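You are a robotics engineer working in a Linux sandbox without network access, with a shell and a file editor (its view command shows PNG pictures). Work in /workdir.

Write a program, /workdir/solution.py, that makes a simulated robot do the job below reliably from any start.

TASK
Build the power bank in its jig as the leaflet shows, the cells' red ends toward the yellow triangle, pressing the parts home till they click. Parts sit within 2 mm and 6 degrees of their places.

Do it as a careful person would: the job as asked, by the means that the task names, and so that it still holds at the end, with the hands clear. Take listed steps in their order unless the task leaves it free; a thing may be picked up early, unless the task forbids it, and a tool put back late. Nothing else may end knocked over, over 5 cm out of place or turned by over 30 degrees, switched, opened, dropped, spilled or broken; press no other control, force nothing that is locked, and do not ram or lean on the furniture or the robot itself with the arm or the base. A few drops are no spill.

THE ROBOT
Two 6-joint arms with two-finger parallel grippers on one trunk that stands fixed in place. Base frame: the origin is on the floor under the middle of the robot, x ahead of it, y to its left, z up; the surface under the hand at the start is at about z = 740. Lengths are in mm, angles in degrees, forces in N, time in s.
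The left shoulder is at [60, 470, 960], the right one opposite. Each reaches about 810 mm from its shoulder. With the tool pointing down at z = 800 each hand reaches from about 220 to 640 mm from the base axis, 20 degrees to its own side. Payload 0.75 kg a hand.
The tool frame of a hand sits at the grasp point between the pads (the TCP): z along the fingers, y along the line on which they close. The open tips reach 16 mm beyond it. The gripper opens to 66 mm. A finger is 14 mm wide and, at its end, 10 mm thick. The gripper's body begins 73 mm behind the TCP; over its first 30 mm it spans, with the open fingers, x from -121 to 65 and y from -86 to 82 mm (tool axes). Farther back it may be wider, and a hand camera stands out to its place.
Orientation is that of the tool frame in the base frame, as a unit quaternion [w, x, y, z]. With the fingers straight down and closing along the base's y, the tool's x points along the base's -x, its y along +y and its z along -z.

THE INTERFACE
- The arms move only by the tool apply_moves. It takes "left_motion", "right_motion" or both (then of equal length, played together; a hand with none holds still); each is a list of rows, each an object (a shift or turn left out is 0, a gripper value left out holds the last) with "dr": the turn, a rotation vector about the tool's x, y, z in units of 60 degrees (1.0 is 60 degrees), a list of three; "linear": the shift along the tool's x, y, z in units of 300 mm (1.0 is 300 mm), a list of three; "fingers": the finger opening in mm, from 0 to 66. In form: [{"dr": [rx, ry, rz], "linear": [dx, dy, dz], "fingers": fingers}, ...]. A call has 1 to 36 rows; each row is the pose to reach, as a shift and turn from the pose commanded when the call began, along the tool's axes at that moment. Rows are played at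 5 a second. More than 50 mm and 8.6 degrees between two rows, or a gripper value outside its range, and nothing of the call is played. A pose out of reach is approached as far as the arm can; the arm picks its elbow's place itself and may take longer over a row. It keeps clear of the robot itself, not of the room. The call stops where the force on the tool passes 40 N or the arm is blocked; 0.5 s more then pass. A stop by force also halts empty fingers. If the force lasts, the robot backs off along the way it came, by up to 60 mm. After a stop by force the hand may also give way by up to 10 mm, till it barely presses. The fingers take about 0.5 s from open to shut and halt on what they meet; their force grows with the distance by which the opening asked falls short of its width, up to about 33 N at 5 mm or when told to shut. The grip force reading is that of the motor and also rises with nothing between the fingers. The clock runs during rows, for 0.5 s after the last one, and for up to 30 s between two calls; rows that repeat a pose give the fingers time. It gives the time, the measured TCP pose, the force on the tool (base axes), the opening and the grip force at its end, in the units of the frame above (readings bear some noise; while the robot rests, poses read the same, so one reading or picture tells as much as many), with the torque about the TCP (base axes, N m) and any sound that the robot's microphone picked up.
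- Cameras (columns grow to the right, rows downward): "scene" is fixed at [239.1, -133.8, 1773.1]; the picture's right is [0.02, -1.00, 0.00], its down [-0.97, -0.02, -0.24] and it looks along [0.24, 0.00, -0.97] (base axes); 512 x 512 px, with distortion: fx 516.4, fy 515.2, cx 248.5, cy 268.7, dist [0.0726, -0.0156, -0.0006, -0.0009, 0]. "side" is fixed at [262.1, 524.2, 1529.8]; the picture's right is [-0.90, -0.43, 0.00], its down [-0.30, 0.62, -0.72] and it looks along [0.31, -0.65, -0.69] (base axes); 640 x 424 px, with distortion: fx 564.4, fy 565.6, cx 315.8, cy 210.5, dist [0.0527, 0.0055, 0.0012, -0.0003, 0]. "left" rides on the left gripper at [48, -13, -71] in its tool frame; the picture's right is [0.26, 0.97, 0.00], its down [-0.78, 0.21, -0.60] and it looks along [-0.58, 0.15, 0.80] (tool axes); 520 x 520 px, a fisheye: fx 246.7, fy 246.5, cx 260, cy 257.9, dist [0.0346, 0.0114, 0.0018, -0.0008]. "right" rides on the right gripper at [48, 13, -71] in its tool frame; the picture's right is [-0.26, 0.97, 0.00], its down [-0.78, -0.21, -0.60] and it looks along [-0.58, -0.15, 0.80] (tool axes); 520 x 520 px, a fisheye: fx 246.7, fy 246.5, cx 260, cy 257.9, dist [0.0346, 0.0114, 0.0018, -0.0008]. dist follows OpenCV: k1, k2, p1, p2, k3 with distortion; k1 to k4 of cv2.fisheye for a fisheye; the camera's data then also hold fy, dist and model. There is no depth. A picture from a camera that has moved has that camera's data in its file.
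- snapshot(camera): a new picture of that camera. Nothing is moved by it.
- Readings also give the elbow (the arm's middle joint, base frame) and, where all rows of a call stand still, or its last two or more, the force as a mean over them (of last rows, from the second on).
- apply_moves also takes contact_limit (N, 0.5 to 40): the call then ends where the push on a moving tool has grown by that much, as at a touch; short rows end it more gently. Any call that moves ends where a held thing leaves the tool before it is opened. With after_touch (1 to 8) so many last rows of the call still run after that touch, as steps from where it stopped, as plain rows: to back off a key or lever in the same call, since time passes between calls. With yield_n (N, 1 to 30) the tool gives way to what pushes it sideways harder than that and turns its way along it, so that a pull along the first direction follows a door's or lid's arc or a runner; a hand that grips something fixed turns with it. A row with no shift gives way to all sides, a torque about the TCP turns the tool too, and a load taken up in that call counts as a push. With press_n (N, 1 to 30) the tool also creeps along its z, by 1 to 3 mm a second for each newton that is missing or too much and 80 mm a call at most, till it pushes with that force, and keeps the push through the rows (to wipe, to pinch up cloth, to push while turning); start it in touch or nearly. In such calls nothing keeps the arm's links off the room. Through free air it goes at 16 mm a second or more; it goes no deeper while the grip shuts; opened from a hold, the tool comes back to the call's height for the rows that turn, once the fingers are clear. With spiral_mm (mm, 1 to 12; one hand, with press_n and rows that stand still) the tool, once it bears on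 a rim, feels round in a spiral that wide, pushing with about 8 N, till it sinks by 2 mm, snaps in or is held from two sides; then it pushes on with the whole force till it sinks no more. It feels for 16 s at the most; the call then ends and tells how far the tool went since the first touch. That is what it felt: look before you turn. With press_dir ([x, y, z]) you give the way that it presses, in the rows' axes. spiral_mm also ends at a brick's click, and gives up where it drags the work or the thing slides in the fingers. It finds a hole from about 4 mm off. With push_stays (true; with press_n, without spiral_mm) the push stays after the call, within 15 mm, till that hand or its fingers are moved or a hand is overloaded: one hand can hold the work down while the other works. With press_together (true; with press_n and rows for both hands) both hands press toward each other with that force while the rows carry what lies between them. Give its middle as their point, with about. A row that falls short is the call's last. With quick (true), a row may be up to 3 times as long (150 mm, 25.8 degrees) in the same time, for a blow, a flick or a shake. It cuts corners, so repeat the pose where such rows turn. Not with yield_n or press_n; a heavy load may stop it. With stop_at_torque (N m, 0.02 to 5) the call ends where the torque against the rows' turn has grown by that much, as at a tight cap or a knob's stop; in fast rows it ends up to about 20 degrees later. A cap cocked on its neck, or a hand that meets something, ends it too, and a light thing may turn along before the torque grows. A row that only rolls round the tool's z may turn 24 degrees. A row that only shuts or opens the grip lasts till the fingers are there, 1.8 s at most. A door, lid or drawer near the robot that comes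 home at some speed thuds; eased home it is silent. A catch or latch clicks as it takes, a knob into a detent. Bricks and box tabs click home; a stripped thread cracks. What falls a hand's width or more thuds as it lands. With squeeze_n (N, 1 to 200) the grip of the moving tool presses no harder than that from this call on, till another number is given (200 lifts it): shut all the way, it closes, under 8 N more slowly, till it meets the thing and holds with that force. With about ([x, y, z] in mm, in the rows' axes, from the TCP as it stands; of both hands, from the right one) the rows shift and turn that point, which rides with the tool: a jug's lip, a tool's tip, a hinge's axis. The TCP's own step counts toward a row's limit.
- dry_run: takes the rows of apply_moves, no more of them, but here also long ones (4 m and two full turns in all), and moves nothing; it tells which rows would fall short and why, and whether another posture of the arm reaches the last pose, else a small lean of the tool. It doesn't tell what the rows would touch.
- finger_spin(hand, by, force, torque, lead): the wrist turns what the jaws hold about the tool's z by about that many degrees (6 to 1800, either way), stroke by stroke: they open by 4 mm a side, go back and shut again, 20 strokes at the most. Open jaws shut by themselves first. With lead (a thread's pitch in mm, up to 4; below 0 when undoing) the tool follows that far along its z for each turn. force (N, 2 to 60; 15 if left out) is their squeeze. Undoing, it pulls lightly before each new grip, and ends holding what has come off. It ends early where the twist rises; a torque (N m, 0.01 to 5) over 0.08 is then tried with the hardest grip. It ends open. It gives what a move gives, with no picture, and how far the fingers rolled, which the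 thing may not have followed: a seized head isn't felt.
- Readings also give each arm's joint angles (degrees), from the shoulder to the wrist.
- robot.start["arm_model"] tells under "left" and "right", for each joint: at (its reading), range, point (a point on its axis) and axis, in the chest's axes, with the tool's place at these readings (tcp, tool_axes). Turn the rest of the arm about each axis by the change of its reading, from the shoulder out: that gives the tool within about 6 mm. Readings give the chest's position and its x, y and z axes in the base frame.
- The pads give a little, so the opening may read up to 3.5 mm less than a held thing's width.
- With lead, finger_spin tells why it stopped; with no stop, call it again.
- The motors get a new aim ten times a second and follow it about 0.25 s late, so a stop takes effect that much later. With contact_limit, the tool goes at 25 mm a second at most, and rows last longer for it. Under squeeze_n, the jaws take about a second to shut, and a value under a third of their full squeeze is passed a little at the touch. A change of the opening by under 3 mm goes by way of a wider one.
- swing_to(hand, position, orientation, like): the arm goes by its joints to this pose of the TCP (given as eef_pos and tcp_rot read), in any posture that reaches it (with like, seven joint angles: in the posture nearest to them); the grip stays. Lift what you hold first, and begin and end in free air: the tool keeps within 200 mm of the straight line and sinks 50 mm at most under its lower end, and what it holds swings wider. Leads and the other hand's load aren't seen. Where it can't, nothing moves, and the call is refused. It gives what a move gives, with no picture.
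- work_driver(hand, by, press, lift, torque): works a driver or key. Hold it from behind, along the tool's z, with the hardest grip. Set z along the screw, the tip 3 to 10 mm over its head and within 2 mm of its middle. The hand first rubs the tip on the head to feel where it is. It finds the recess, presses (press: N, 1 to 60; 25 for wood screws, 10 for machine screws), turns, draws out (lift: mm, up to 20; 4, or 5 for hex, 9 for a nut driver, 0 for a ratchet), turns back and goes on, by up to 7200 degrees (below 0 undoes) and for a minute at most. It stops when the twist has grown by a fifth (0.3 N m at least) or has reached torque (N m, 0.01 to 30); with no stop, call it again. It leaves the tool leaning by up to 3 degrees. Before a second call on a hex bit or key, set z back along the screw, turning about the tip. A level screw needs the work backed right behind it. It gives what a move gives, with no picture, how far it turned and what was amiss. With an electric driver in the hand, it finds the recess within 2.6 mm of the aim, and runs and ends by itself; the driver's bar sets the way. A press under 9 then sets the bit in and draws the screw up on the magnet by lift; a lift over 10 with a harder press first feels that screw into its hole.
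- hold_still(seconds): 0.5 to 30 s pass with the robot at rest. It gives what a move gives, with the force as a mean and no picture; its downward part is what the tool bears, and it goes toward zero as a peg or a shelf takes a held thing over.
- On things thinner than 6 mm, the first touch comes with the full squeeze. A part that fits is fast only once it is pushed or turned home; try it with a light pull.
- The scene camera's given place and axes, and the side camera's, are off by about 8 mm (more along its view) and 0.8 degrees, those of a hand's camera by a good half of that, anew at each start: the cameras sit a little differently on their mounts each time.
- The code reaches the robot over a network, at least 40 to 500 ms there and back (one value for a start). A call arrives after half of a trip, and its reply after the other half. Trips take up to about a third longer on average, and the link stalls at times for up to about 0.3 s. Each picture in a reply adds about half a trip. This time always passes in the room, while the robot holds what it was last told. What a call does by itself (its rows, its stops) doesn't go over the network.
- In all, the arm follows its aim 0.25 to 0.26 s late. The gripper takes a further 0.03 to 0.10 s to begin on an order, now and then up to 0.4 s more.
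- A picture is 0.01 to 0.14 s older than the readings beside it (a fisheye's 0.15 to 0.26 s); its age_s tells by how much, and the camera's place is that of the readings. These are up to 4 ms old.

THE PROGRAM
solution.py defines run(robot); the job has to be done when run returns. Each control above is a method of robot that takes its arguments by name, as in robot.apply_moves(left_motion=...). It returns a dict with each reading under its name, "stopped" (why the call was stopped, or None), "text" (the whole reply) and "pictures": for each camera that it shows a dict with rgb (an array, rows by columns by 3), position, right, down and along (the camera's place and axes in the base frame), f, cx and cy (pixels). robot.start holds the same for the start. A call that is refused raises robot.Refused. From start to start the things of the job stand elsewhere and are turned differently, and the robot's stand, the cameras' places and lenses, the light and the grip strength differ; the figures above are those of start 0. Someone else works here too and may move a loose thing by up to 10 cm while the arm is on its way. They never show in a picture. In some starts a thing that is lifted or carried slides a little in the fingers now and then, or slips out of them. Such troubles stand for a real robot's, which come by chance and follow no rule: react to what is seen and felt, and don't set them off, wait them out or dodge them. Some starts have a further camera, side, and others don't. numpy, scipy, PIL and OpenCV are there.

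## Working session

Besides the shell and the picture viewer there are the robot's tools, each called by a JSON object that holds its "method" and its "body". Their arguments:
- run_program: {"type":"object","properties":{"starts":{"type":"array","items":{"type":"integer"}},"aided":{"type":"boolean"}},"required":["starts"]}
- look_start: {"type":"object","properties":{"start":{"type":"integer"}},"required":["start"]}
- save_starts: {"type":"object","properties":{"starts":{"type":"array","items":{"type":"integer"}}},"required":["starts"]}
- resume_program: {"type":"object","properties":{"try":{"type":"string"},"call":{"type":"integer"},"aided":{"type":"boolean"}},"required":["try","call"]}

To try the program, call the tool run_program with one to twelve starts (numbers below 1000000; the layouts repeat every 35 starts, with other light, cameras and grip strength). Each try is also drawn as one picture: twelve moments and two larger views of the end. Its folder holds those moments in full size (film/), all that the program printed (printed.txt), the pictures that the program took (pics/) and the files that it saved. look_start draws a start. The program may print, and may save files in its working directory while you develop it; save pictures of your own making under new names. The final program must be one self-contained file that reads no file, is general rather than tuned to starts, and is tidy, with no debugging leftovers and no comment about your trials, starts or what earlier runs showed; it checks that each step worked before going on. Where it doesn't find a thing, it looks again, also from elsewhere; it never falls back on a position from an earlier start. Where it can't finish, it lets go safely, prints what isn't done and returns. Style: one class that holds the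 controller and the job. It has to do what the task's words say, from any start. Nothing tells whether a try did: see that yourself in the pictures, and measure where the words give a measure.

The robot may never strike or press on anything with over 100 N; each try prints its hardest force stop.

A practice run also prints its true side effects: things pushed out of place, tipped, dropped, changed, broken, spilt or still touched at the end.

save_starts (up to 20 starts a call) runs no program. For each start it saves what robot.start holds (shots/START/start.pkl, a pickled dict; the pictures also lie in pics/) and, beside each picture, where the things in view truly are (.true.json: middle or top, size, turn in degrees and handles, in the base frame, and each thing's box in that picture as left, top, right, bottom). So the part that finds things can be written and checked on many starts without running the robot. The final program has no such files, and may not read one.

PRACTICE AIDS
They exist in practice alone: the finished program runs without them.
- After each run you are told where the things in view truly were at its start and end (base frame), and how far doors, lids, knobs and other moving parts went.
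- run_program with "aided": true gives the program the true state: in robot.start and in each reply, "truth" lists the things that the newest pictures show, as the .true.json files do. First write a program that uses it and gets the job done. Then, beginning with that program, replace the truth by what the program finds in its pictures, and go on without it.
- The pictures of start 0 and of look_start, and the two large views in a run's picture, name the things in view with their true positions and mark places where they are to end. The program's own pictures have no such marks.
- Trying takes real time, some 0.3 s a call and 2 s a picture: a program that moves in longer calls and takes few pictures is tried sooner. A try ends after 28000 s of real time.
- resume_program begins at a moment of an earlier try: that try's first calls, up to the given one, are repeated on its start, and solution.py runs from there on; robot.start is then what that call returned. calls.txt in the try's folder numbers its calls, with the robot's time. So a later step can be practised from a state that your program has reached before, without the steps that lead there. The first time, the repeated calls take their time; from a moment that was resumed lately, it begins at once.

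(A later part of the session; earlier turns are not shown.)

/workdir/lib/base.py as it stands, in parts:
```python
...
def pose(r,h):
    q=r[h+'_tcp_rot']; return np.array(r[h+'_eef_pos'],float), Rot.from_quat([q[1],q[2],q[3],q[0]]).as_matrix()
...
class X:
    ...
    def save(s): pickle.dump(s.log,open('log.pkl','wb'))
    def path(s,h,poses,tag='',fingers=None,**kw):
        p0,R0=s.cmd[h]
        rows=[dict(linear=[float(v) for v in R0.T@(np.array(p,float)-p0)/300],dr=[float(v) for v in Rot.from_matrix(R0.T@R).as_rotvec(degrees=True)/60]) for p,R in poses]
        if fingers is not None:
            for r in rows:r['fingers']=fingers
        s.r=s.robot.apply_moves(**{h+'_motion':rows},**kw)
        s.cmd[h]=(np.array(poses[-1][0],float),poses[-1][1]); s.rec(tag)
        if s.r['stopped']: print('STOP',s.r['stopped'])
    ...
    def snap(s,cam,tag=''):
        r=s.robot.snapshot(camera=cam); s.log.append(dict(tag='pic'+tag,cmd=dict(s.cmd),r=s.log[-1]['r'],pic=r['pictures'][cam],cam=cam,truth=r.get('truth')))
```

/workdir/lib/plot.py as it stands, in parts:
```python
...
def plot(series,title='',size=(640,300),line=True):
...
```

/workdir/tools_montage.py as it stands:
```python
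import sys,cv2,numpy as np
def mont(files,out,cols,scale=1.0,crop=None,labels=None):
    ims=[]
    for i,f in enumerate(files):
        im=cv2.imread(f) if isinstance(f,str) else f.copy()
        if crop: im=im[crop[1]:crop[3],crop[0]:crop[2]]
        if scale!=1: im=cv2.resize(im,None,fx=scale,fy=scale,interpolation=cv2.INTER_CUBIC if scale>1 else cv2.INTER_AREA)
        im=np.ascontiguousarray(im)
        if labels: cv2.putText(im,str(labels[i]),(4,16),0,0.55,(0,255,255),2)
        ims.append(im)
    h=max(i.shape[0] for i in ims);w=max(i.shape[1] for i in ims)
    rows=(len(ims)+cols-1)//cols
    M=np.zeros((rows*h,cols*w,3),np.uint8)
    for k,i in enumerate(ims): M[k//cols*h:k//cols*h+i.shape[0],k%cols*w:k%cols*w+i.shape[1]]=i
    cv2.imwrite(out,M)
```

View /workdir/v/a.png

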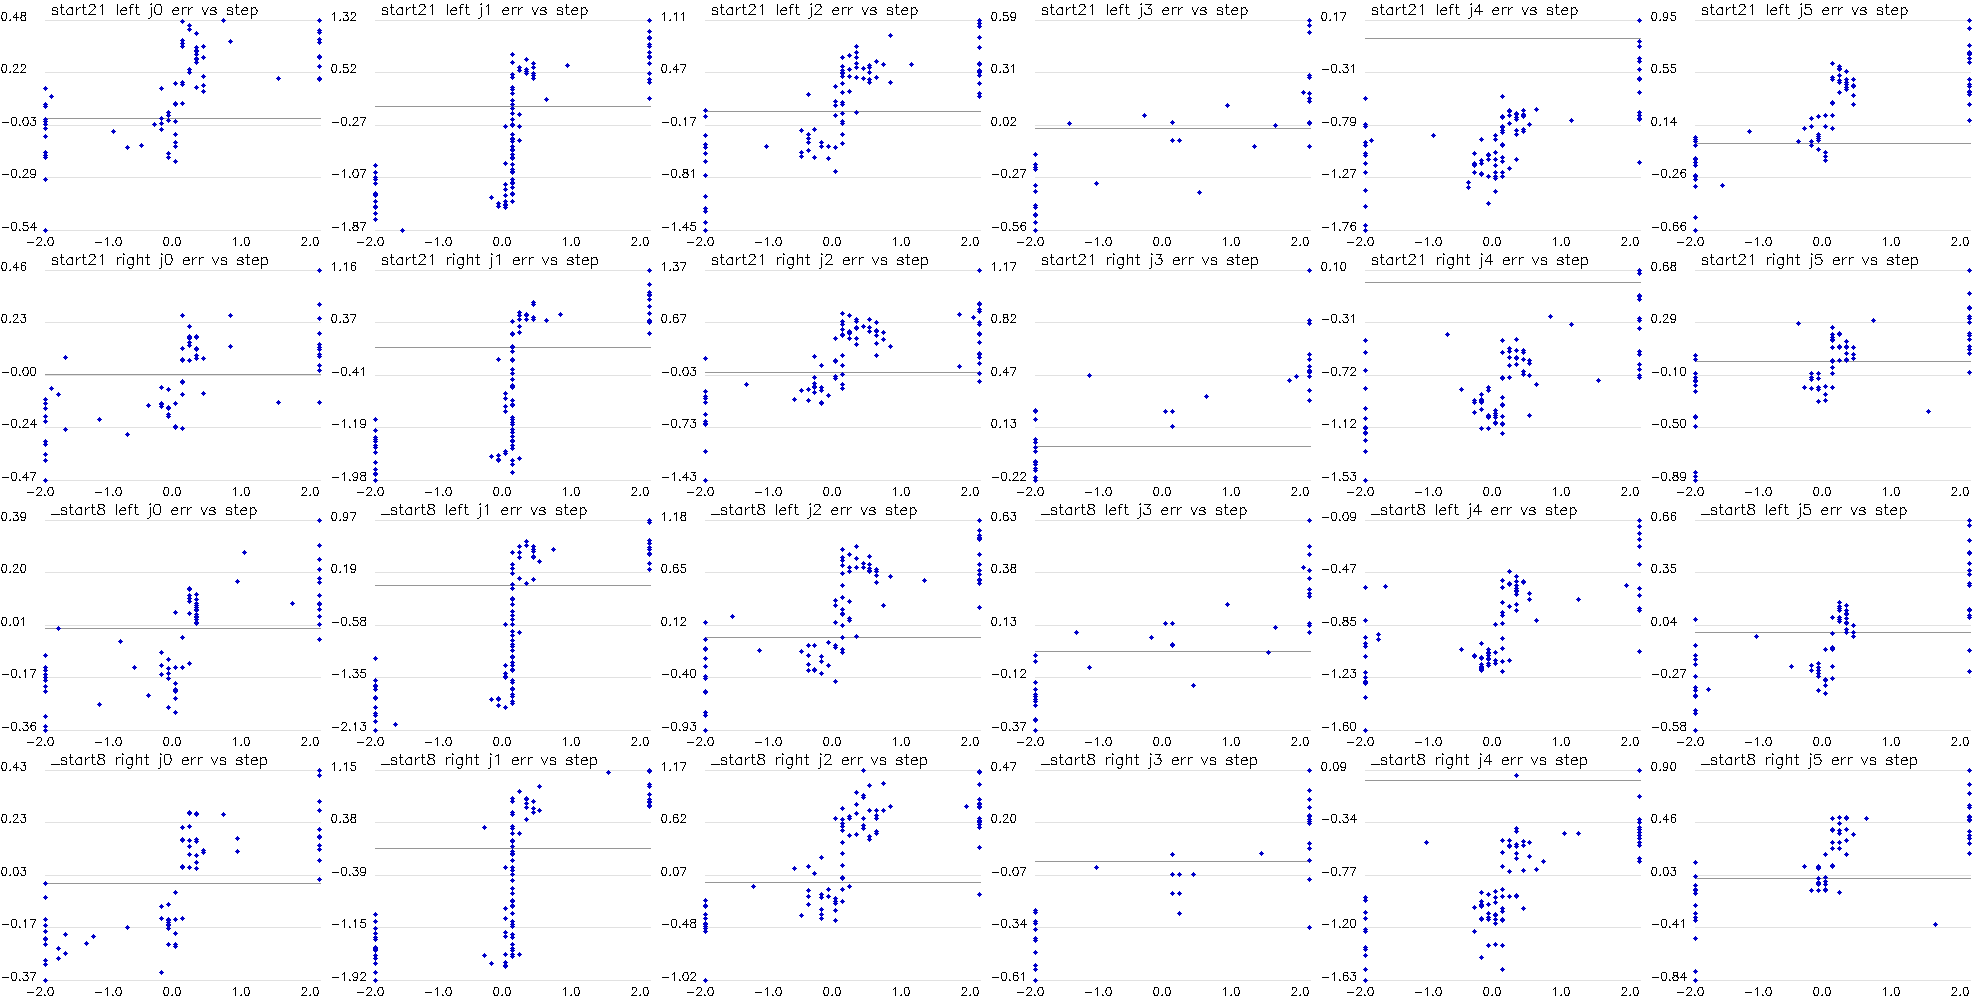

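```bash
cd /workdir
cat > lib/ctl.py <<'E'
from lib.base import *; from lib.kin import *
BAND=np.radians([.15,1.05,.48,.15,.28,.17])
class Y(X):
    def __init__(s,robot):
        X.__init__(s,robot)
        s.K={h:Kin(robot.start['arm_model'][h]) for h in('left','right')}
        s.c={h:np.radians([0,-.5,.15,0,-.87,0]) for h in s.K}; s.b={h:BAND.copy() for h in s.K}
    def q(s,h): return s.K[h].ik(*pose(s.r,h),np.radians(s.r[h+'_joint angles'])[IDX])
    def qc(s,h): return s.K[h].ik(*s.cmd[h],s.q(h))
    def jpath(s,h,qs,tag='',**kw): s.path(h,[s.K[h].fk(q)[:2] for q in qs],tag,**kw)
    def calib(s,h):
        q=s.qc(h);E=[]
        for sg in(1,-1,1,-1):
            d=sg*(BAND+np.radians(.5))*[1,1,-1,1,1,1]
            s.jpath(h,[q+d*.0,q+d*.6,q+d,q+d],'cal');E.append((q+d-s.q(h)))
        E=np.array(E);s.c[h]=E.mean(0);s.b[h]=abs(E[0]+E[2]-E[1]-E[3])/4
        print(h,'c',np.degrees(s.c[h]).round(2),'b',np.degrees(s.b[h]).round(2))
    def fine(s,h,p,R,tag='fine',hold=2,**kw):
        q=s.q(h);qt=s.K[h].ik(np.array(p,float),R,q);d=qt-q
        push=s.b[h]*np.clip(d/np.radians(.04),-1,1)
        n=int(np.ceil(np.degrees(abs(d)).max()/1.0))
        qs=[q+s.c[h]+push+d*(i+1)/n for i in range(n)]+[qt+s.c[h]+push]*hold+[qt+s.c[h]]
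        s.jpath(h,qs,tag,**kw)
        s.log[-1].update(q0=q,qt=qt,q1=s.q(h))
        return pose(s.r,h)[0]-p
E
cat > solution.py <<'E'
import sys; sys.path.insert(0,'/workdir')
from lib.ctl import *
np.set_printoptions(precision=2,suppress=True,linewidth=200)
def run(robot):
    x=Y(robot); rng=np.random.default_rng(1)
    h='left';c=np.array([365,250,830.])
    x.go(h,c,ori()); x.calib(h)
    for hold in (1,3):
      for k in range(10):
        p=c+rng.uniform(-1,1,3)*[3,3,3]
        print(hold,[x.fine(h,p,ori(),hold=hold) for i in range(3)])
      x.hold(3); print('drift',pose(x.r,h)[0]-p)
    c=np.array([450,280,830.])
    for k in range(8):
        p=c+[0,0,-5*k]
        print('down',x.fine(h,p,ori(),fingers=0))
    for k in range(12):
        p=c+[0,0,-55-3*k]
        print('down',p,x.fine(h,p,ori()),x.r[h+'_force'])
        if k in(3,11):x.snap('left');x.snap('side')
    q=x.q(h);J=x.K[h].fk(q)[2]
    p0=x.cmd[h][0]
    for k in range(1,12):
        x.go(h,p0+[0,0,-3*k],x.cmd[h][1],'press');print('press',x.cmd[h][0],pose(x.r,h)[0],x.r[h+'_force'],x.r[h+'_moment'],np.degrees(x.qc(h)-x.q(h)-x.c[h]))
        if x.r['stopped']:break
    x.snap('left')
    x.go(h,c+[0,0,100],ori())
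    x.save()
E
```

```text
(no output)
```

{"method": "run_program", "body": {"starts": [21]}}

```text
start 21: the program ran to its end; ended at 154 s after 96 calls; force stops 1, the hardest at 43 N; side effects: none; picture: runs/006_start21/film.png
truly, at the start (base frame, mm): lower shell middle [328.0, -7.0, 760.0], turned -90.0 degrees; upper shell middle [328.0, -87.0, 759.0], turned -90.0 degrees; lithium cell middle [274.0, -161.0, 754.0], turned -90.0 degrees; lithium cell middle [274.0, -221.0, 754.0], turned -90.0 degrees; lithium cell middle [338.0, -284.0, 752.0], turned -154.0 degrees; lithium cell middle [556.0, -184.0, 752.0], turned 73.0 degrees; charge board middle [480.0, -7.0, 755.0], turned -90.0 degrees; charge indicator middle [480.0, -65.0, 758.0], turned -90.0 degrees; power button middle [459.0, -305.0, 747.0], turned -153.0 degrees; indicator window middle [480.0, -155.0, 755.0], turned -90.0 degrees; port panel middle [392.0, -189.0, 754.0], turned 37.0 degrees; torch panel middle [693.0, -192.0, 749.0], turned -128.0 degrees; pressure plate middle [465.0, -383.0, 757.0], turned -90.0 degrees; replacement screen middle [305.0, -383.0, 754.0], turned -90.0 degrees; foam pad middle [465.0, -475.0, 755.0], turned -90.0 degrees; phone board middle [385.0, -475.0, 746.0], turned -90.0 degrees
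truly, at the end (base frame, mm): lower shell middle [328.0, -7.0, 760.0], turned -90.0 degrees; upper shell middle [328.0, -87.0, 759.0], turned -90.0 degrees; lithium cell middle [274.0, -161.0, 754.0], turned -90.0 degrees; lithium cell middle [274.0, -221.0, 754.0], turned -90.0 degrees; lithium cell middle [338.0, -284.0, 752.0], turned -154.0 degrees; lithium cell middle [556.0, -184.0, 752.0], turned 73.0 degrees; charge board middle [480.0, -7.0, 755.0], turned -90.0 degrees; charge indicator middle [480.0, -65.0, 758.0], turned -90.0 degrees; power button middle [459.0, -305.0, 747.0], turned -153.0 degrees; indicator window middle [480.0, -155.0, 755.0], turned -90.0 degrees; port panel middle [392.0, -189.0, 754.0], turned 37.0 degrees; torch panel middle [693.0, -192.0, 749.0], turned -128.0 degrees; power bank jig middle [365.0, 100.0, 753.0], turned -90.0 degrees; pressure plate middle [465.0, -383.0, 757.0], turned -90.0 degrees; replacement screen middle [305.0, -383.0, 754.0], turned -90.0 degrees; power bank leaflet middle [695.0, 126.0, 873.0], turned -83.0 degrees
75]), array([-0.97, -0.15,  1.45]), array([-0.77,  0.25,  1.25])]
1 [array([ 0.84, -0.36,  0.38]), array([ 0.44, -0.16,  0.38]), array([0.64, 0.44, 0.38])]
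drift [0.74 0.54 0.68]
3 [array([0.9 , 0.1 , 1.86]), array([0.1 , 0.6 , 1.86]), array([-0.7 ,  0.8 ,  1.36])]
3 [array([0.34, 0.22, 0.8 ]), array([0.64, 0.02, 0.6 ]), array([0.04, 0.32, 0.5 ])]
3 [array([0.46, 0.23, 0.24]), array([0.56, 0.43, 1.14]), array([0.76, 0.13, 0.94])]
3 [array([-0.67, -0.35,  0.48]), array([-0.17,  0.15,  0.48]), array([-0.27,  0.25,  0.48])]
3 [array([-2.06,  0.44,  1.66]), array([-0.16,  0.64,  1.56]), array([-0.26, -0.16,  1.16])]
3 [array([-0.96, -0.47,  1.18]), array([-0.26, -1.17,  1.18]), array([ 1.44, -0.07,  0.98])]
3 [array([ 0.11,  0.58, -0.6 ]), array([-0.39,  0.18,  1.  ]), array([ 0.11, -0.32,  1.1 ])]
3 [array([-0.62,  0.65,  2.69]), array([0.38, 0.55, 1.59]), array([0.88, 0.55, 1.69])]
3 [array([0.15, 1.81, 0.37]), array([-0.15,  0.91,  0.17]), array([-0.05,  0.71,  0.37])]
3 [array([-0.07, -1.36,  2.27]), array([-0.37, -0.16,  1.47]), array([-0.97,  0.14,  1.57])]
drift [-0.67  0.04  1.77]
down [-1.8  0.4  0.4]
down [ 0.6 -1.1  1.3]
down [-1.3  0.2  1.1]
down [ 0.5 -0.9  1.9]
down [-0.1  0.4  2.9]
down [-1.   0.4  1.4]
down [-0.5 -0.1  1.2]
down [-0.5 -1.2  1.7]
down [450. 280. 775.] [-0.1 -0.9  1.3] [0.7, -0.4, -1.2]
down [450. 280. 772.] [-0.9 -0.8  1.5] [-9.2, 3.7, 0.8]
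down [450. 280. 769.] [ 0.3 -0.7  0.5] [0.7, 1.0, -0.9]
down [450. 280. 766.] [-0.7 -0.7 -0.2] [-5.3, 3.4, -0.6]
down [450. 280. 763.] [-1.1 -0.6  0.6] [-5.6, 2.0, -0.4]
down [450. 280. 760.] [-2.5  0.1 -0.3] [-8.4, 2.7, 0.0]
down [450. 280. 757.] [-1.8 -0.1 -0.2] [-9.6, 4.4, -0.5]
down [450. 280. 754.] [-0.6 -0.5  2.1] [-6.6, 2.8, 2.5]
down [450. 280. 751.] [-0.5 -0.5  5. ] [-5.5, 1.7, 7.1]
down [450. 280. 748.] [-0.3 -0.5  7.8] [-4.5, 3.1, 13.9]
down [450. 280. 745.] [-0.3 -0.5 10.8] [-12.9, 6.1, 16.4]
down [450. 280. 742.] [-0.1 -0.5 13.7] [-17.1, 7.2, 24.5]
press [452.8  277.81 740.29] [449.9 279.5 755.7] [-15.8, 6.2, 27.3] [0.21, 0.72, -0.09] [-0.16  2.32 -0.24  0.29 -1.92 -0.14]
press [452.8  277.81 737.29] [450.  279.3 755.6] [-14.2, 7.0, 32.0] [0.21, 0.97, -0.06] [-0.13  2.72 -0.28  0.14 -2.23  0.  ]
STOP stopped in row 1 (left hand): the force on the tool passed its limit at 43 N (the readings are from after the stop); the commanded pose is now the measured one
press [452.8  277.81 734.29] [450.1 281.4 756.1] [-1.8, 1.5, 1.1] [0.16, 0.17, -0.09] [ 0.08  3.18 -0.27  0.29 -3.01  0.22]
```

```bash
cd /workdir; cat runs/006_start21/printed.txt | sed 's/array//g'
```

```text
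left c [ 0.18 -0.16 -0.01 -0.28 -0.81  0.39] b [0.07 0.81 0.29 0.15 0.32 0.04]
1 [([0.33, 2.3 , 1.04]), ([1.13, 1.4 , 1.34]), ([0.33, 1.  , 1.14])]
1 [([-0.89,  0.23,  0.76]), ([-1.19,  0.73,  0.46]), ([-1.09,  0.63,  0.66])]
1 [([ 0.23, -0.76,  1.  ]), ([ 0.63, -0.56,  1.  ]), ([-0.17, -0.46,  0.9 ])]
1 [([ 0.43, -0.12,  0.37]), ([-0.37,  0.18,  0.27]), ([ 0.13, -0.22,  0.27])]
1 [([-0.88,  0.37,  1.68]), ([-0.38,  0.17,  1.78]), ([-0.28,  0.07,  0.98])]
1 [([-1.02,  1.3 , -0.02]), ([-0.22,  0.1 ,  0.18]), ([ 0.38, -0.5 ,  0.28])]
1 [([ 0.38, -0.17, -1.  ]), ([ 0.98, -0.77, -0.4 ]), ([-0.22, -0.17, -0.2 ])]
1 [([-1.08,  1.19, -0.98]), ([0.12, 0.29, 0.02]), ([0.12, 0.29, 0.12])]
1 [([-1.67,  0.15,  1.75]), ([-0.97, -0.15,  1.45]), ([-0.77,  0.25,  1.25])]
1 [([ 0.84, -0.36,  0.38]), ([ 0.44, -0.16,  0.38]), ([0.64, 0.44, 0.38])]
drift [0.74 0.54 0.68]
3 [([0.9 , 0.1 , 1.86]), ([0.1 , 0.6 , 1.86]), ([-0.7 ,  0.8 ,  1.36])]
3 [([0.34, 0.22, 0.8 ]), ([0.64, 0.02, 0.6 ]), ([0.04, 0.32, 0.5 ])]
3 [([0.46, 0.23, 0.24]), ([0.56, 0.43, 1.14]), ([0.76, 0.13, 0.94])]
3 [([-0.67, -0.35,  0.48]), ([-0.17,  0.15,  0.48]), ([-0.27,  0.25,  0.48])]
3 [([-2.06,  0.44,  1.66]), ([-0.16,  0.64,  1.56]), ([-0.26, -0.16,  1.16])]
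3 [([-0.96, -0.47,  1.18]), ([-0.26, -1.17,  1.18]), ([ 1.44, -0.07,  0.98])]
3 [([ 0.11,  0.58, -0.6 ]), ([-0.39,  0.18,  1.  ]), ([ 0.11, -0.32,  1.1 ])]
3 [([-0.62,  0.65,  2.69]), ([0.38, 0.55, 1.59]), ([0.88, 0.55, 1.69])]
3 [([0.15, 1.81, 0.37]), ([-0.15,  0.91,  0.17]), ([-0.05,  0.71,  0.37])]
3 [([-0.07, -1.36,  2.27]), ([-0.37, -0.16,  1.47]), ([-0.97,  0.14,  1.57])]
drift [-0.67  0.04  1.77]
down [-1.8  0.4  0.4]
down [ 0.6 -1.1  1.3]
down [-1.3  0.2  1.1]
down [ 0.5 -0.9  1.9]
down [-0.1  0.4  2.9]
down [-1.   0.4  1.4]
down [-0.5 -0.1  1.2]
down [-0.5 -1.2  1.7]
down [450. 280. 775.] [-0.1 -0.9  1.3] [0.7, -0.4, -1.2]
down [450. 280. 772.] [-0.9 -0.8  1.5] [-9.2, 3.7, 0.8]
down [450. 280. 769.] [ 0.3 -0.7  0.5] [0.7, 1.0, -0.9]
down [450. 280. 766.] [-0.7 -0.7 -0.2] [-5.3, 3.4, -0.6]
down [450. 280. 763.] [-1.1 -0.6  0.6] [-5.6, 2.0, -0.4]
down [450. 280. 760.] [-2.5  0.1 -0.3] [-8.4, 2.7, 0.0]
down [450. 280. 757.] [-1.8 -0.1 -0.2] [-9.6, 4.4, -0.5]
down [450. 280. 754.] [-0.6 -0.5  2.1] [-6.6, 2.8, 2.5]
down [450. 280. 751.] [-0.5 -0.5  5. ] [-5.5, 1.7, 7.1]
down [450. 280. 748.] [-0.3 -0.5  7.8] [-4.5, 3.1, 13.9]
down [450. 280. 745.] [-0.3 -0.5 10.8] [-12.9, 6.1, 16.4]
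down [450. 280. 742.] [-0.1 -0.5 13.7] [-17.1, 7.2, 24.5]
press [452.8  277.81 740.29] [449.9 279.5 755.7] [-15.8, 6.2, 27.3] [0.21, 0.72, -0.09] [-0.16  2.32 -0.24  0.29 -1.92 -0.14]
press [452.8  277.81 737.29] [450.  279.3 755.6] [-14.2, 7.0, 32.0] [0.21, 0.97, -0.06] [-0.13  2.72 -0.28  0.14 -2.23  0.  ]
STOP stopped in row 1 (left hand): the force on the tool passed its limit at 43 N (the readings are from after the stop); the commanded pose is now the measured one
press [452.8  277.81 734.29] [450.1 281.4 756.1] [-1.8, 1.5, 1.1] [0.16, 0.17, -0.09] [ 0.08  3.18 -0.27  0.29 -3.01  0.22]
```

```bash
cd /workdir; cat > an3.py <<'E'
import pickle,sys
from lib.base import *; from lib.kin import *; from lib.plot import *; from tools_montage import mont
np.set_printoptions(precision=2,suppress=True,linewidth=200)
ims=[]
L=pickle.load(open(sys.argv[1]+'/log.pkl','rb'))
F=[l for l in L if 'qt' in l][:60]
for j in range(6):
    a=np.degrees([l['qt'][j]-l['q0'][j] for l in F]);b=np.degrees([l['q1'][j]-l['q0'][j] for l in F])
    a=np.clip(a,-1,1);b=np.clip(b,-1,1)
    ims.append(plot([(a[:30],b[:30]),(a[30:],b[30:]),(np.linspace(a.min(),a.max(),40),)*2],f'j{j} got vs wanted',(500,400),False))
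mont(ims,'v/a.png',3)
E
python3 an3.py runs/006_start21
```

```text
(no output)
```

View /workdir/v/a.png

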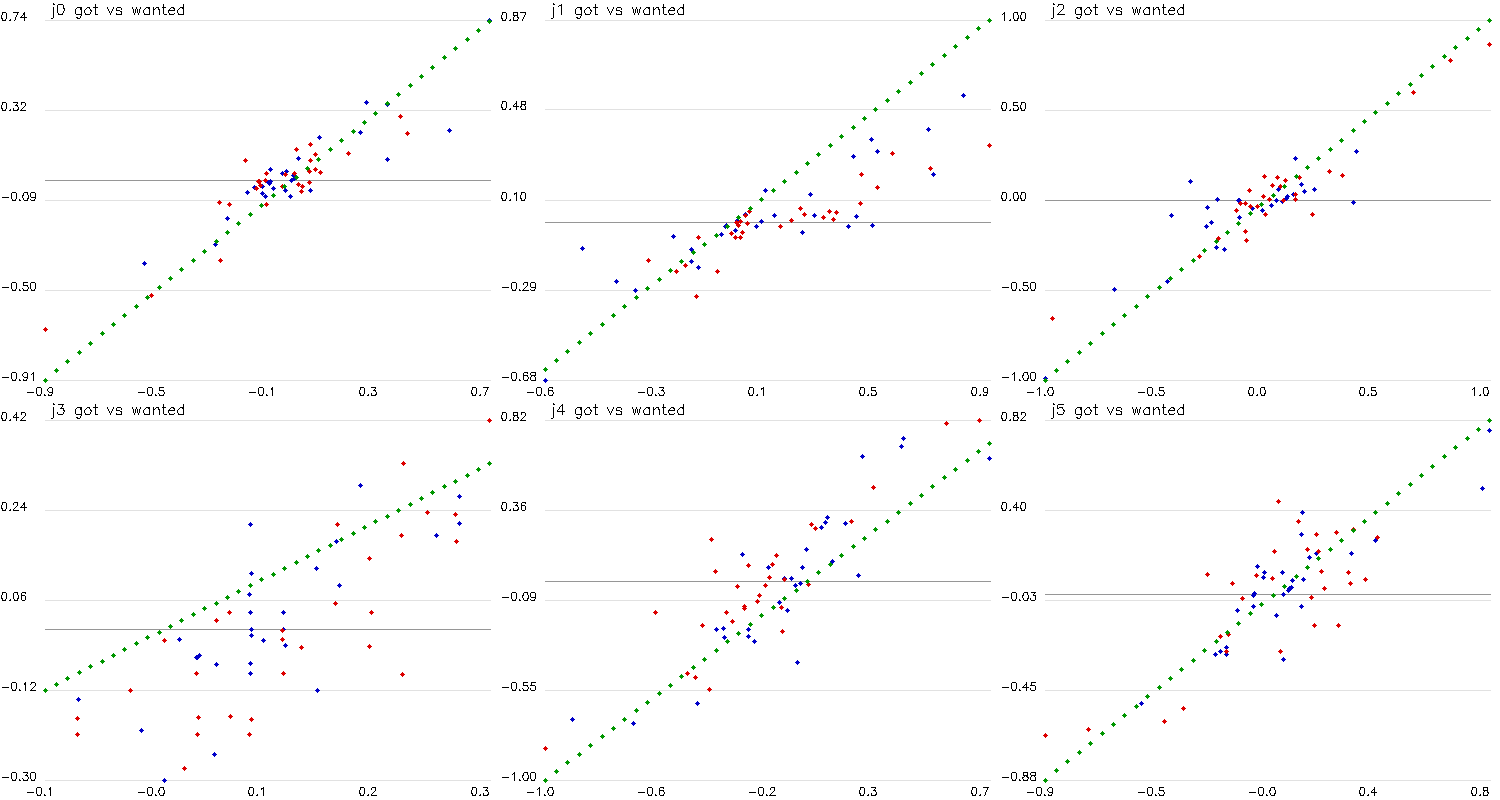

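```bash
cd /workdir
cat > solution.py <<'E'
import sys; sys.path.insert(0,'/workdir')
from lib.ctl import *
np.set_printoptions(precision=2,suppress=True,linewidth=200)
def run(robot):
    x=Y(robot)
    def view(h,p,R,tag,lift=True):
        p=np.array(p,float)
        if lift:
            c=x.cmd[h]; x.go(h,[c[0][0],c[0][1],max(c[0][2],835)],c[1]); 
            w=np.degrees(Rot.from_matrix(c[1].T@R).magnitude())
            x.go(h,[p[0],p[1],max(835,p[2]+10)],R)
        x.go(h,p+[0,0,8],R)
        x.fine(h,p,R); x.snap(h,tag)
    x.go('right',[300,-350,950],ori())
    h='left'
    for yaw in (0,-60,-120,-180):
        for p in ([280,200,800],[365,200,800],[450,200,800],[260,93,795],[330,93,795],[400,93,795],[480,93,785],[441,30,792],[547,72,795]):
            R=ori(yaw)
            if p[0]>500: R=Rot.from_rotvec(np.radians(15)*np.array([-.63,-.77,0])).as_matrix()@R
            view(h,p,R,'%d_%d_%d'%(p[0],p[1],yaw))
    view(h,[400,200,900],ori(-90),'hi');view(h,[400,200,900],ori(0),'hi')
    view(h,[260,13,795],ori(0),'up');view(h,[400,13,795],ori(0),'up')
    x.go(h,[400,13,900],ori(0));x.go(h,[450,250,900],ori(0,40))
    print([t for t in robot.snapshot(camera='left')['truth'] if 'leaflet' in t['name']])
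    x.go(h,[300,350,950],ori(0))
    h='right'
    for yaw in (0,90,180):
        for p in ([480,-55,785],[291,-198,785],[394,-190,790]):
            view(h,p,ori(yaw),'%d_%d_%d'%(p[0],p[1],yaw))
    x.go(h,x.cmd[h][0]+[0,0,100],x.cmd[h][1])
    x.save()
E
python3 - <<'E'
import cv2,numpy as np,json,glob
for s in range(35):
    im=cv2.imread(f'/workdir/shots/{s}/pics/000_left.png',0).astype(np.float32);im2=cv2.imread(f'/workdir/shots/{s}/pics/000_right.png',0).astype(np.float32)
    f=lambda im:np.percentile(np.hypot(cv2.Sobel(im,-1,1,0),cv2.Sobel(im,-1,0,1))[120:400,120:400],99.5)/8/np.percentile(im[120:400,120:400],90)
    j=json.load(open(f'/workdir/shots/{s}/pics/000_left.json'));k=json.load(open(f'/workdir/shots/{s}/pics/000_right.json'))
    print(s,'%.2f %.2f'%(f(im),f(im2)),j['f'],j['cx'],k['f'],im.shape,j['model'],end=' | ')
E
```

```text
0 0.33 0.28 246.7 260.0 246.7 (520, 520) fisheye | 1 0.24 0.29 246.7 260.0 246.7 (520, 520) fisheye | 2 0.29 0.34 246.7 260.0 246.7 (520, 520) fisheye | 3 0.35 0.35 246.7 260.0 246.7 (520, 520) fisheye | 4 0.29 0.23 246.7 260.0 246.7 (520, 520) fisheye | 5 0.25 0.34 246.7 260.0 246.7 (520, 520) fisheye | 6 0.32 0.36 246.7 260.0 246.7 (520, 520) fisheye | 7 0.33 0.32 246.7 260.0 246.7 (520, 520) fisheye | 8 0.33 0.25 246.7 260.0 246.7 (520, 520) fisheye | 9 0.26 0.27 246.7 260.0 246.7 (520, 520) fisheye | 10 0.32 0.35 246.7 260.0 246.7 (520, 520) fisheye | 11 0.29 0.38 246.7 260.0 246.7 (520, 520) fisheye | 12 0.27 0.37 246.7 260.0 246.7 (520, 520) fisheye | 13 0.29 0.31 246.7 260.0 246.7 (520, 520) fisheye | 14 0.30 0.35 246.7 260.0 246.7 (520, 520) fisheye | 15 0.27 0.28 246.7 260.0 246.7 (520, 520) fisheye | 16 0.33 0.39 246.7 260.0 246.7 (520, 520) fisheye | 17 0.32 0.33 246.7 260.0 246.7 (520, 520) fisheye | 18 0.29 0.41 246.7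 260.0 246.7 (520, 520) fisheye | 19 0.28 0.38 246.7 260.0 246.7 (520, 520) fisheye | 20 0.23 0.37 246.7 260.0 246.7 (520, 520) fisheye | 21 0.33 0.27 246.7 260.0 246.7 (520, 520) fisheye | 22 0.34 0.30 246.7 260.0 246.7 (520, 520) fisheye | 23 0.32 0.29 246.7 260.0 246.7 (520, 520) fisheye | 24 0.31 0.34 246.7 260.0 246.7 (520, 520) fisheye | 25 0.29 0.30 246.7 260.0 246.7 (520, 520) fisheye | 26 0.28 0.33 246.7 260.0 246.7 (520, 520) fisheye | 27 0.27 0.27 246.7 260.0 246.7 (520, 520) fisheye | 28 0.33 0.27 246.7 260.0 246.7 (520, 520) fisheye | 29 0.27 0.26 246.7 260.0 246.7 (520, 520) fisheye | 30 0.32 0.31 246.7 260.0 246.7 (520, 520) fisheye | 31 0.29 0.27 246.7 260.0 246.7 (520, 520) fisheye | 32 0.29 0.24 246.7 260.0 246.7 (520, 520) fisheye | 33 0.21 0.34 246.7 260.0 246.7 (520, 520) fisheye | 34 0.26 0.41 246.7 260.0 246.7 (520, 520) fisheye | 
```

{"method": "run_program", "body": {"starts": [22], "aided": true}}

```text
start 22: the program ran to its end; ended at 283 s after 251 calls; force stops 0; side effects: none; picture: runs/007_start22/film.png
truly, at the start (base frame, mm): lower shell middle [328.0, 93.0, 760.0], turned -90.0 degrees; upper shell middle [328.0, 13.0, 759.0], turned -90.0 degrees; lithium cell middle [557.0, -179.0, 749.0], turned -97.0 degrees; lithium cell middle [394.0, -190.0, 749.0], turned -152.0 degrees; lithium cell middle [325.0, -140.0, 754.0], turned 44.0 degrees; lithium cell middle [652.0, -110.0, 749.0], turned 98.0 degrees; charge board middle [480.0, 93.0, 755.0], turned -90.0 degrees; charge indicator middle [480.0, 35.0, 758.0], turned -90.0 degrees; power button middle [291.0, -198.0, 747.0], turned -69.0 degrees; indicator window middle [480.0, -55.0, 755.0], turned -90.0 degrees; port panel middle [441.0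, 30.0, 754.0], turned 88.0 degrees; torch panel middle [547.0, 72.0, 752.0], turned 0.0 degrees; power bank parts board middle [380.0, -15.0, 751.0], turned -90.0 degrees; power bank jig middle [365.0, 200.0, 753.0], turned -90.0 degrees; replacement screen middle [305.0, -283.0, 754.0], turned -90.0 degrees; pressure plate middle [465.0, -283.0, 757.0], turned -90.0 degrees
truly, at the end (base frame, mm): lower shell middle [328.0, 93.0, 760.0], turned -90.0 degrees; upper shell middle [328.0, 13.0, 759.0], turned -90.0 degrees; lithium cell middle [557.0, -179.0, 749.0], turned -97.0 degrees; lithium cell middle [394.0, -190.0, 749.0], turned -152.0 degrees; lithium cell middle [325.0, -140.0, 754.0], turned 44.0 degrees; lithium cell middle [652.0, -110.0, 749.0], turned 98.0 degrees; charge board middle [480.0, 93.0, 755.0], turned -90.0 degrees; charge indicator middle [480.0, 35.0, 758.0], turned -90.0 degrees; power button middle [291.0, -198.0, 747.0], turned -69.0 degrees; indicator window middle [480.0, -55.0, 755.0], turned -90.0 degrees; port panel middle [441.0, 30.0, 754.0], turned 88.0 degrees; torch panel middle [547.0, 72.0, 752.0], turned 0.0 degrees; pressure plate middle [465.0, -283.0, 757.0], turned -90.0 degrees; replacement screen middle [305.0, -283.0, 754.0], turned -90.0 degrees; phone board middle [385.0, -375.0, 746.0], turned -90.0 degrees; foam pad middle [465.0, -375.0, 755.0], turned -90.0 degrees
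[]
```

```bash
cd /workdir; cat > lib/dv.py <<'E'
import numpy as np,cv2,pickle,json
from scipy.spatial.transform import Rotation as Rot
from tools_montage import mont
np.set_printoptions(precision=2,suppress=True,linewidth=200)
def camR(pic):
    U,_,V=np.linalg.svd(np.array([pic['right'],pic['down'],pic['along']],float).T);return U@V
def proj_c(pic,P):
    k=pic['dist']
    if pic['model']=='fisheye':
        r=np.hypot(P[...,0],P[...,1])+1e-12;t=np.arctan2(r,P[...,2]);t2=t*t
        s=t*(1+t2*(k[0]+t2*(k[1]+t2*(k[2]+t2*k[3]))))/r
        x,y=P[...,0]*s,P[...,1]*s
    else:
        a,b=P[...,0]/P[...,2],P[...,1]/P[...,2];r2=a*a+b*b;s=1+r2*(k[0]+r2*(k[1]+r2*k[4]))
        x=a*s+2*k[2]*a*b+k[3]*(r2+2*a*a);y=b*s+k[2]*(r2+2*b*b)+2*k[3]*a*b
    return np.stack([x*pic['f']+pic['cx'],y*pic['fy']+pic['cy']],-1)
def zoom(pic,target,span=60,n=480,gamma=1.0,R=None,C=None):
    R=camR(pic) if R is None else R;C=np.array(pic['position']) if C is None else C
    z=np.array(target,float)-C;d=np.linalg.norm(z);z/=d
    up=-R[:,1]*-1
    x=np.cross(z,up);x/=np.linalg.norm(x);y=np.cross(z,x)
    g=(np.arange(n)-n/2+.5)/n*span/d
    D=z+g[None,:,None]*x+g[:,None,None]*y
    uv=proj_c(pic,D@R).astype(np.float32)
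    im=cv2.remap(np.ascontiguousarray(pic['rgb'][...,::-1]),uv[...,0],uv[...,1],cv2.INTER_CUBIC)
    return (255*(im/255.)**gamma).astype(np.uint8)
def pics(run):
    return [l for l in pickle.load(open(run+'/log.pkl','rb')) if 'pic' in l]
E
python3 -c "
from lib.dv import *
P=pics('runs/007_start22');D={l['tag'][3:]+l['cam'][0]:l['pic'] for l in P}
ims=[]
for t,c,s in (('480_93',[480,93,757],70),('441_30',[441,30,754],70),('547_72',[547,72,752],70)):
    for y in (0,-60,-120,-180): ims.append(zoom(D[f'{t}_{y}l'],c,s,gamma=.6))
mont(ims,'v/a.png',4)
"
```

```text
(no output)
```

View /workdir/v/a.png

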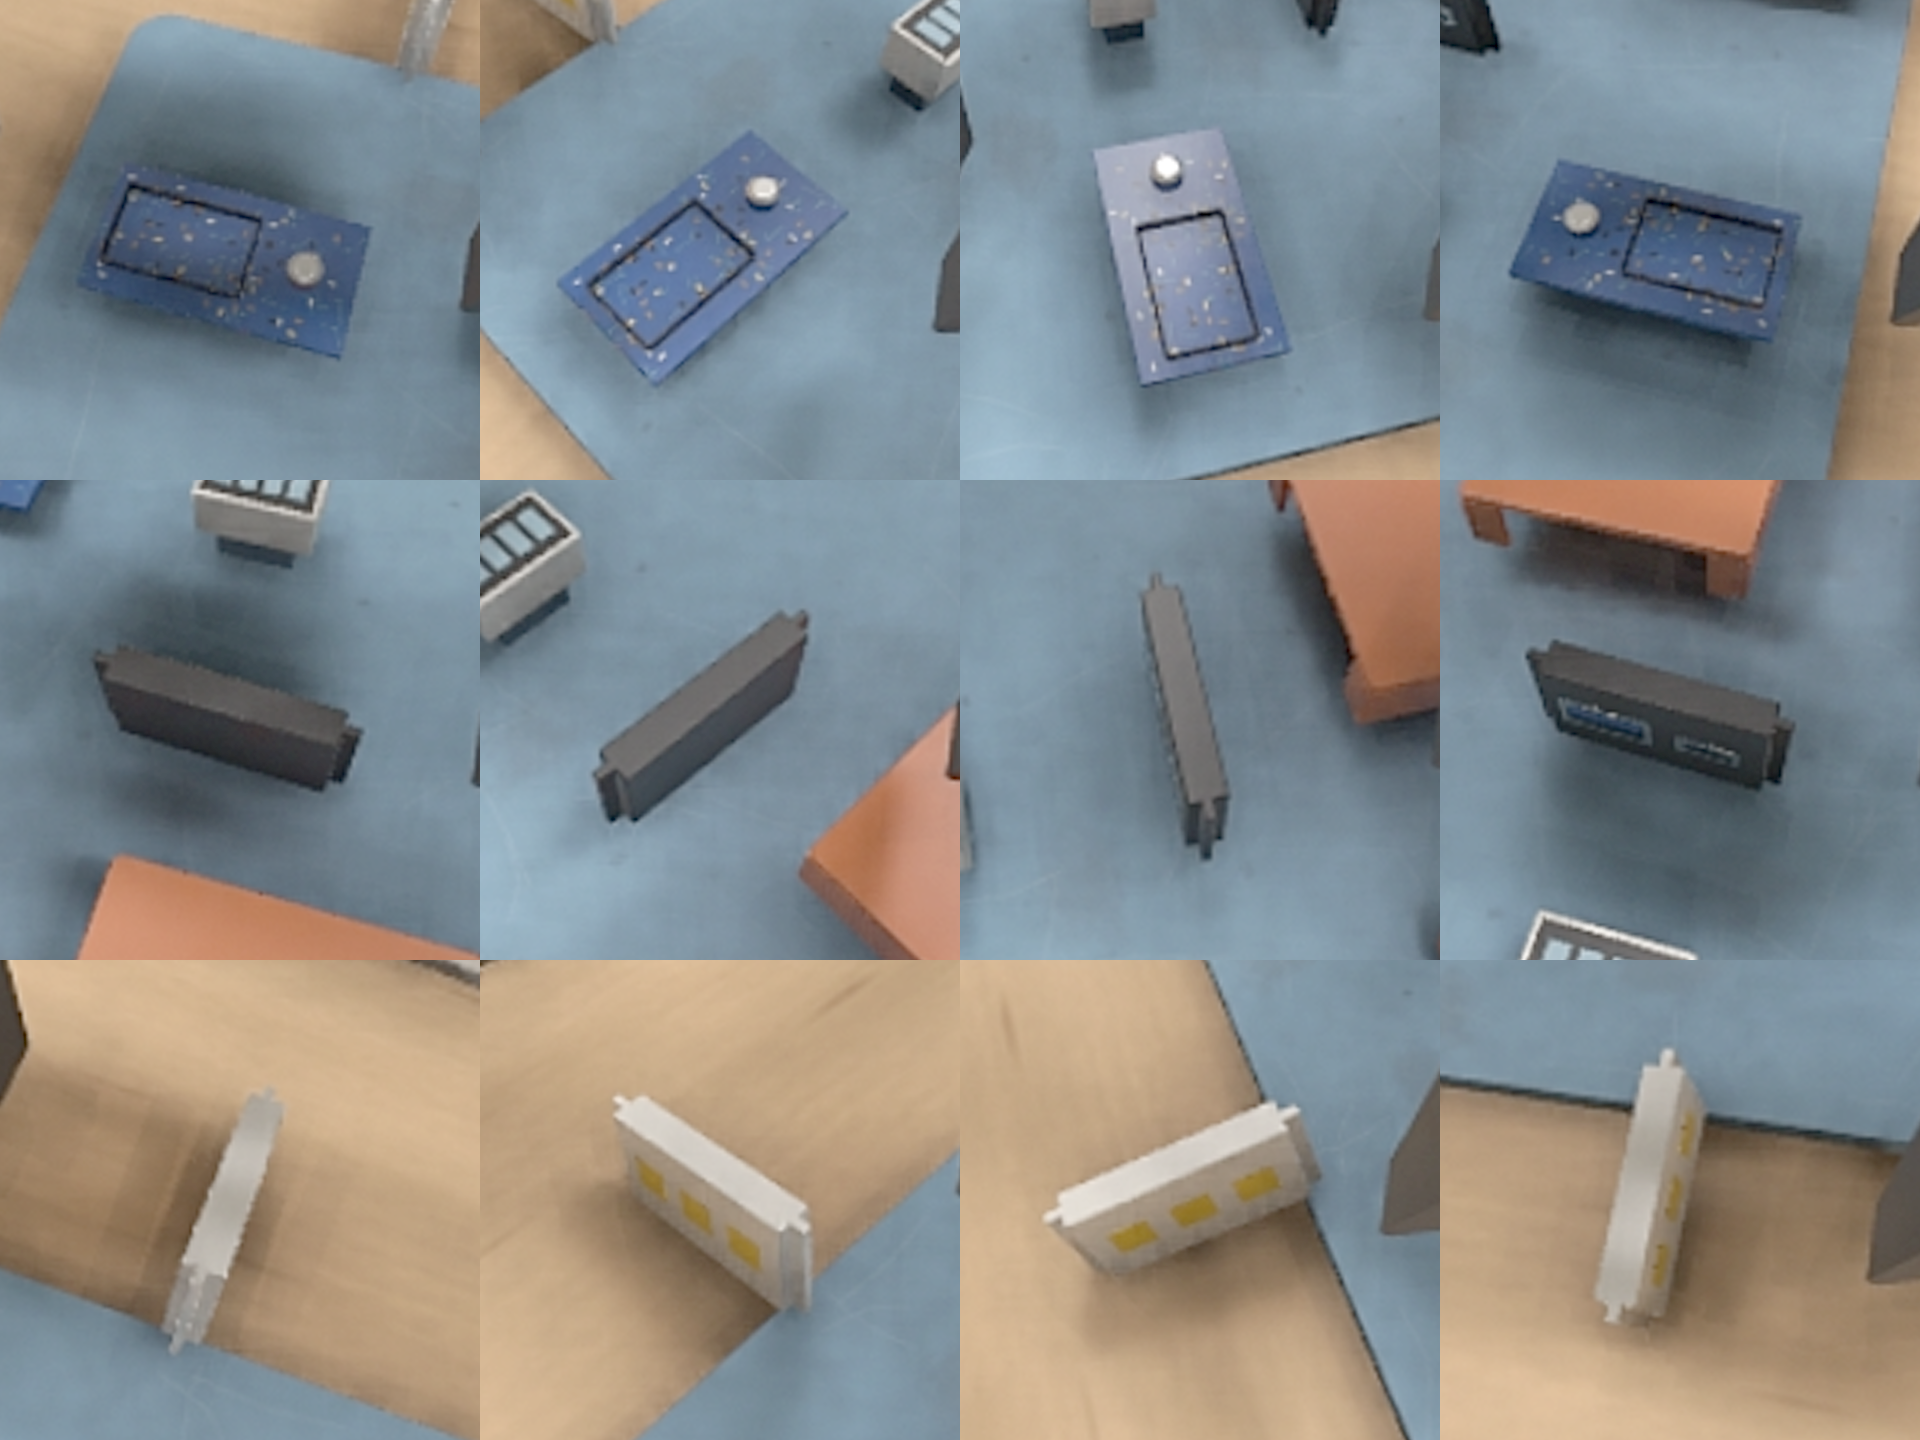

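```bash
cd /workdir; python3 -c "
from lib.dv import *
P=pics('runs/007_start22');D={l['tag'][3:]+l['cam'][0]:l['pic'] for l in P}
ims=[]
for t,c,s in (('260_93',[258,93,760],75),('330_93',[340,93,760],75),('400_93',[400,93,760],75)):
    for y in (0,-60,-120,-180): ims.append(zoom(D[f'{t}_{y}l'],c,s,gamma=.7))
mont(ims,'v/a.png',4)
ims=[]
for t,c,s in (('280_200',[280,200,755],100),('450_200',[450,200,755],100)):
    for y in (0,-60,-120,-180): ims.append(zoom(D[f'{t}_{y}l'],c,s,gamma=.7))
ims.append(zoom(D['480_-55_0r'],[480,-55,755],50,gamma=.5));ims.append(zoom(D['480_-55_90r'],[480,-55,755],50,gamma=.5))
ims.append(zoom(D['291_-198_0r'],[291,-198,747],50,gamma=.5));ims.append(zoom(D['291_-198_90r'],[291,-198,747],50,gamma=.5))
mont(ims,'v/b.png',4)
"
```

```text
(no output)
```

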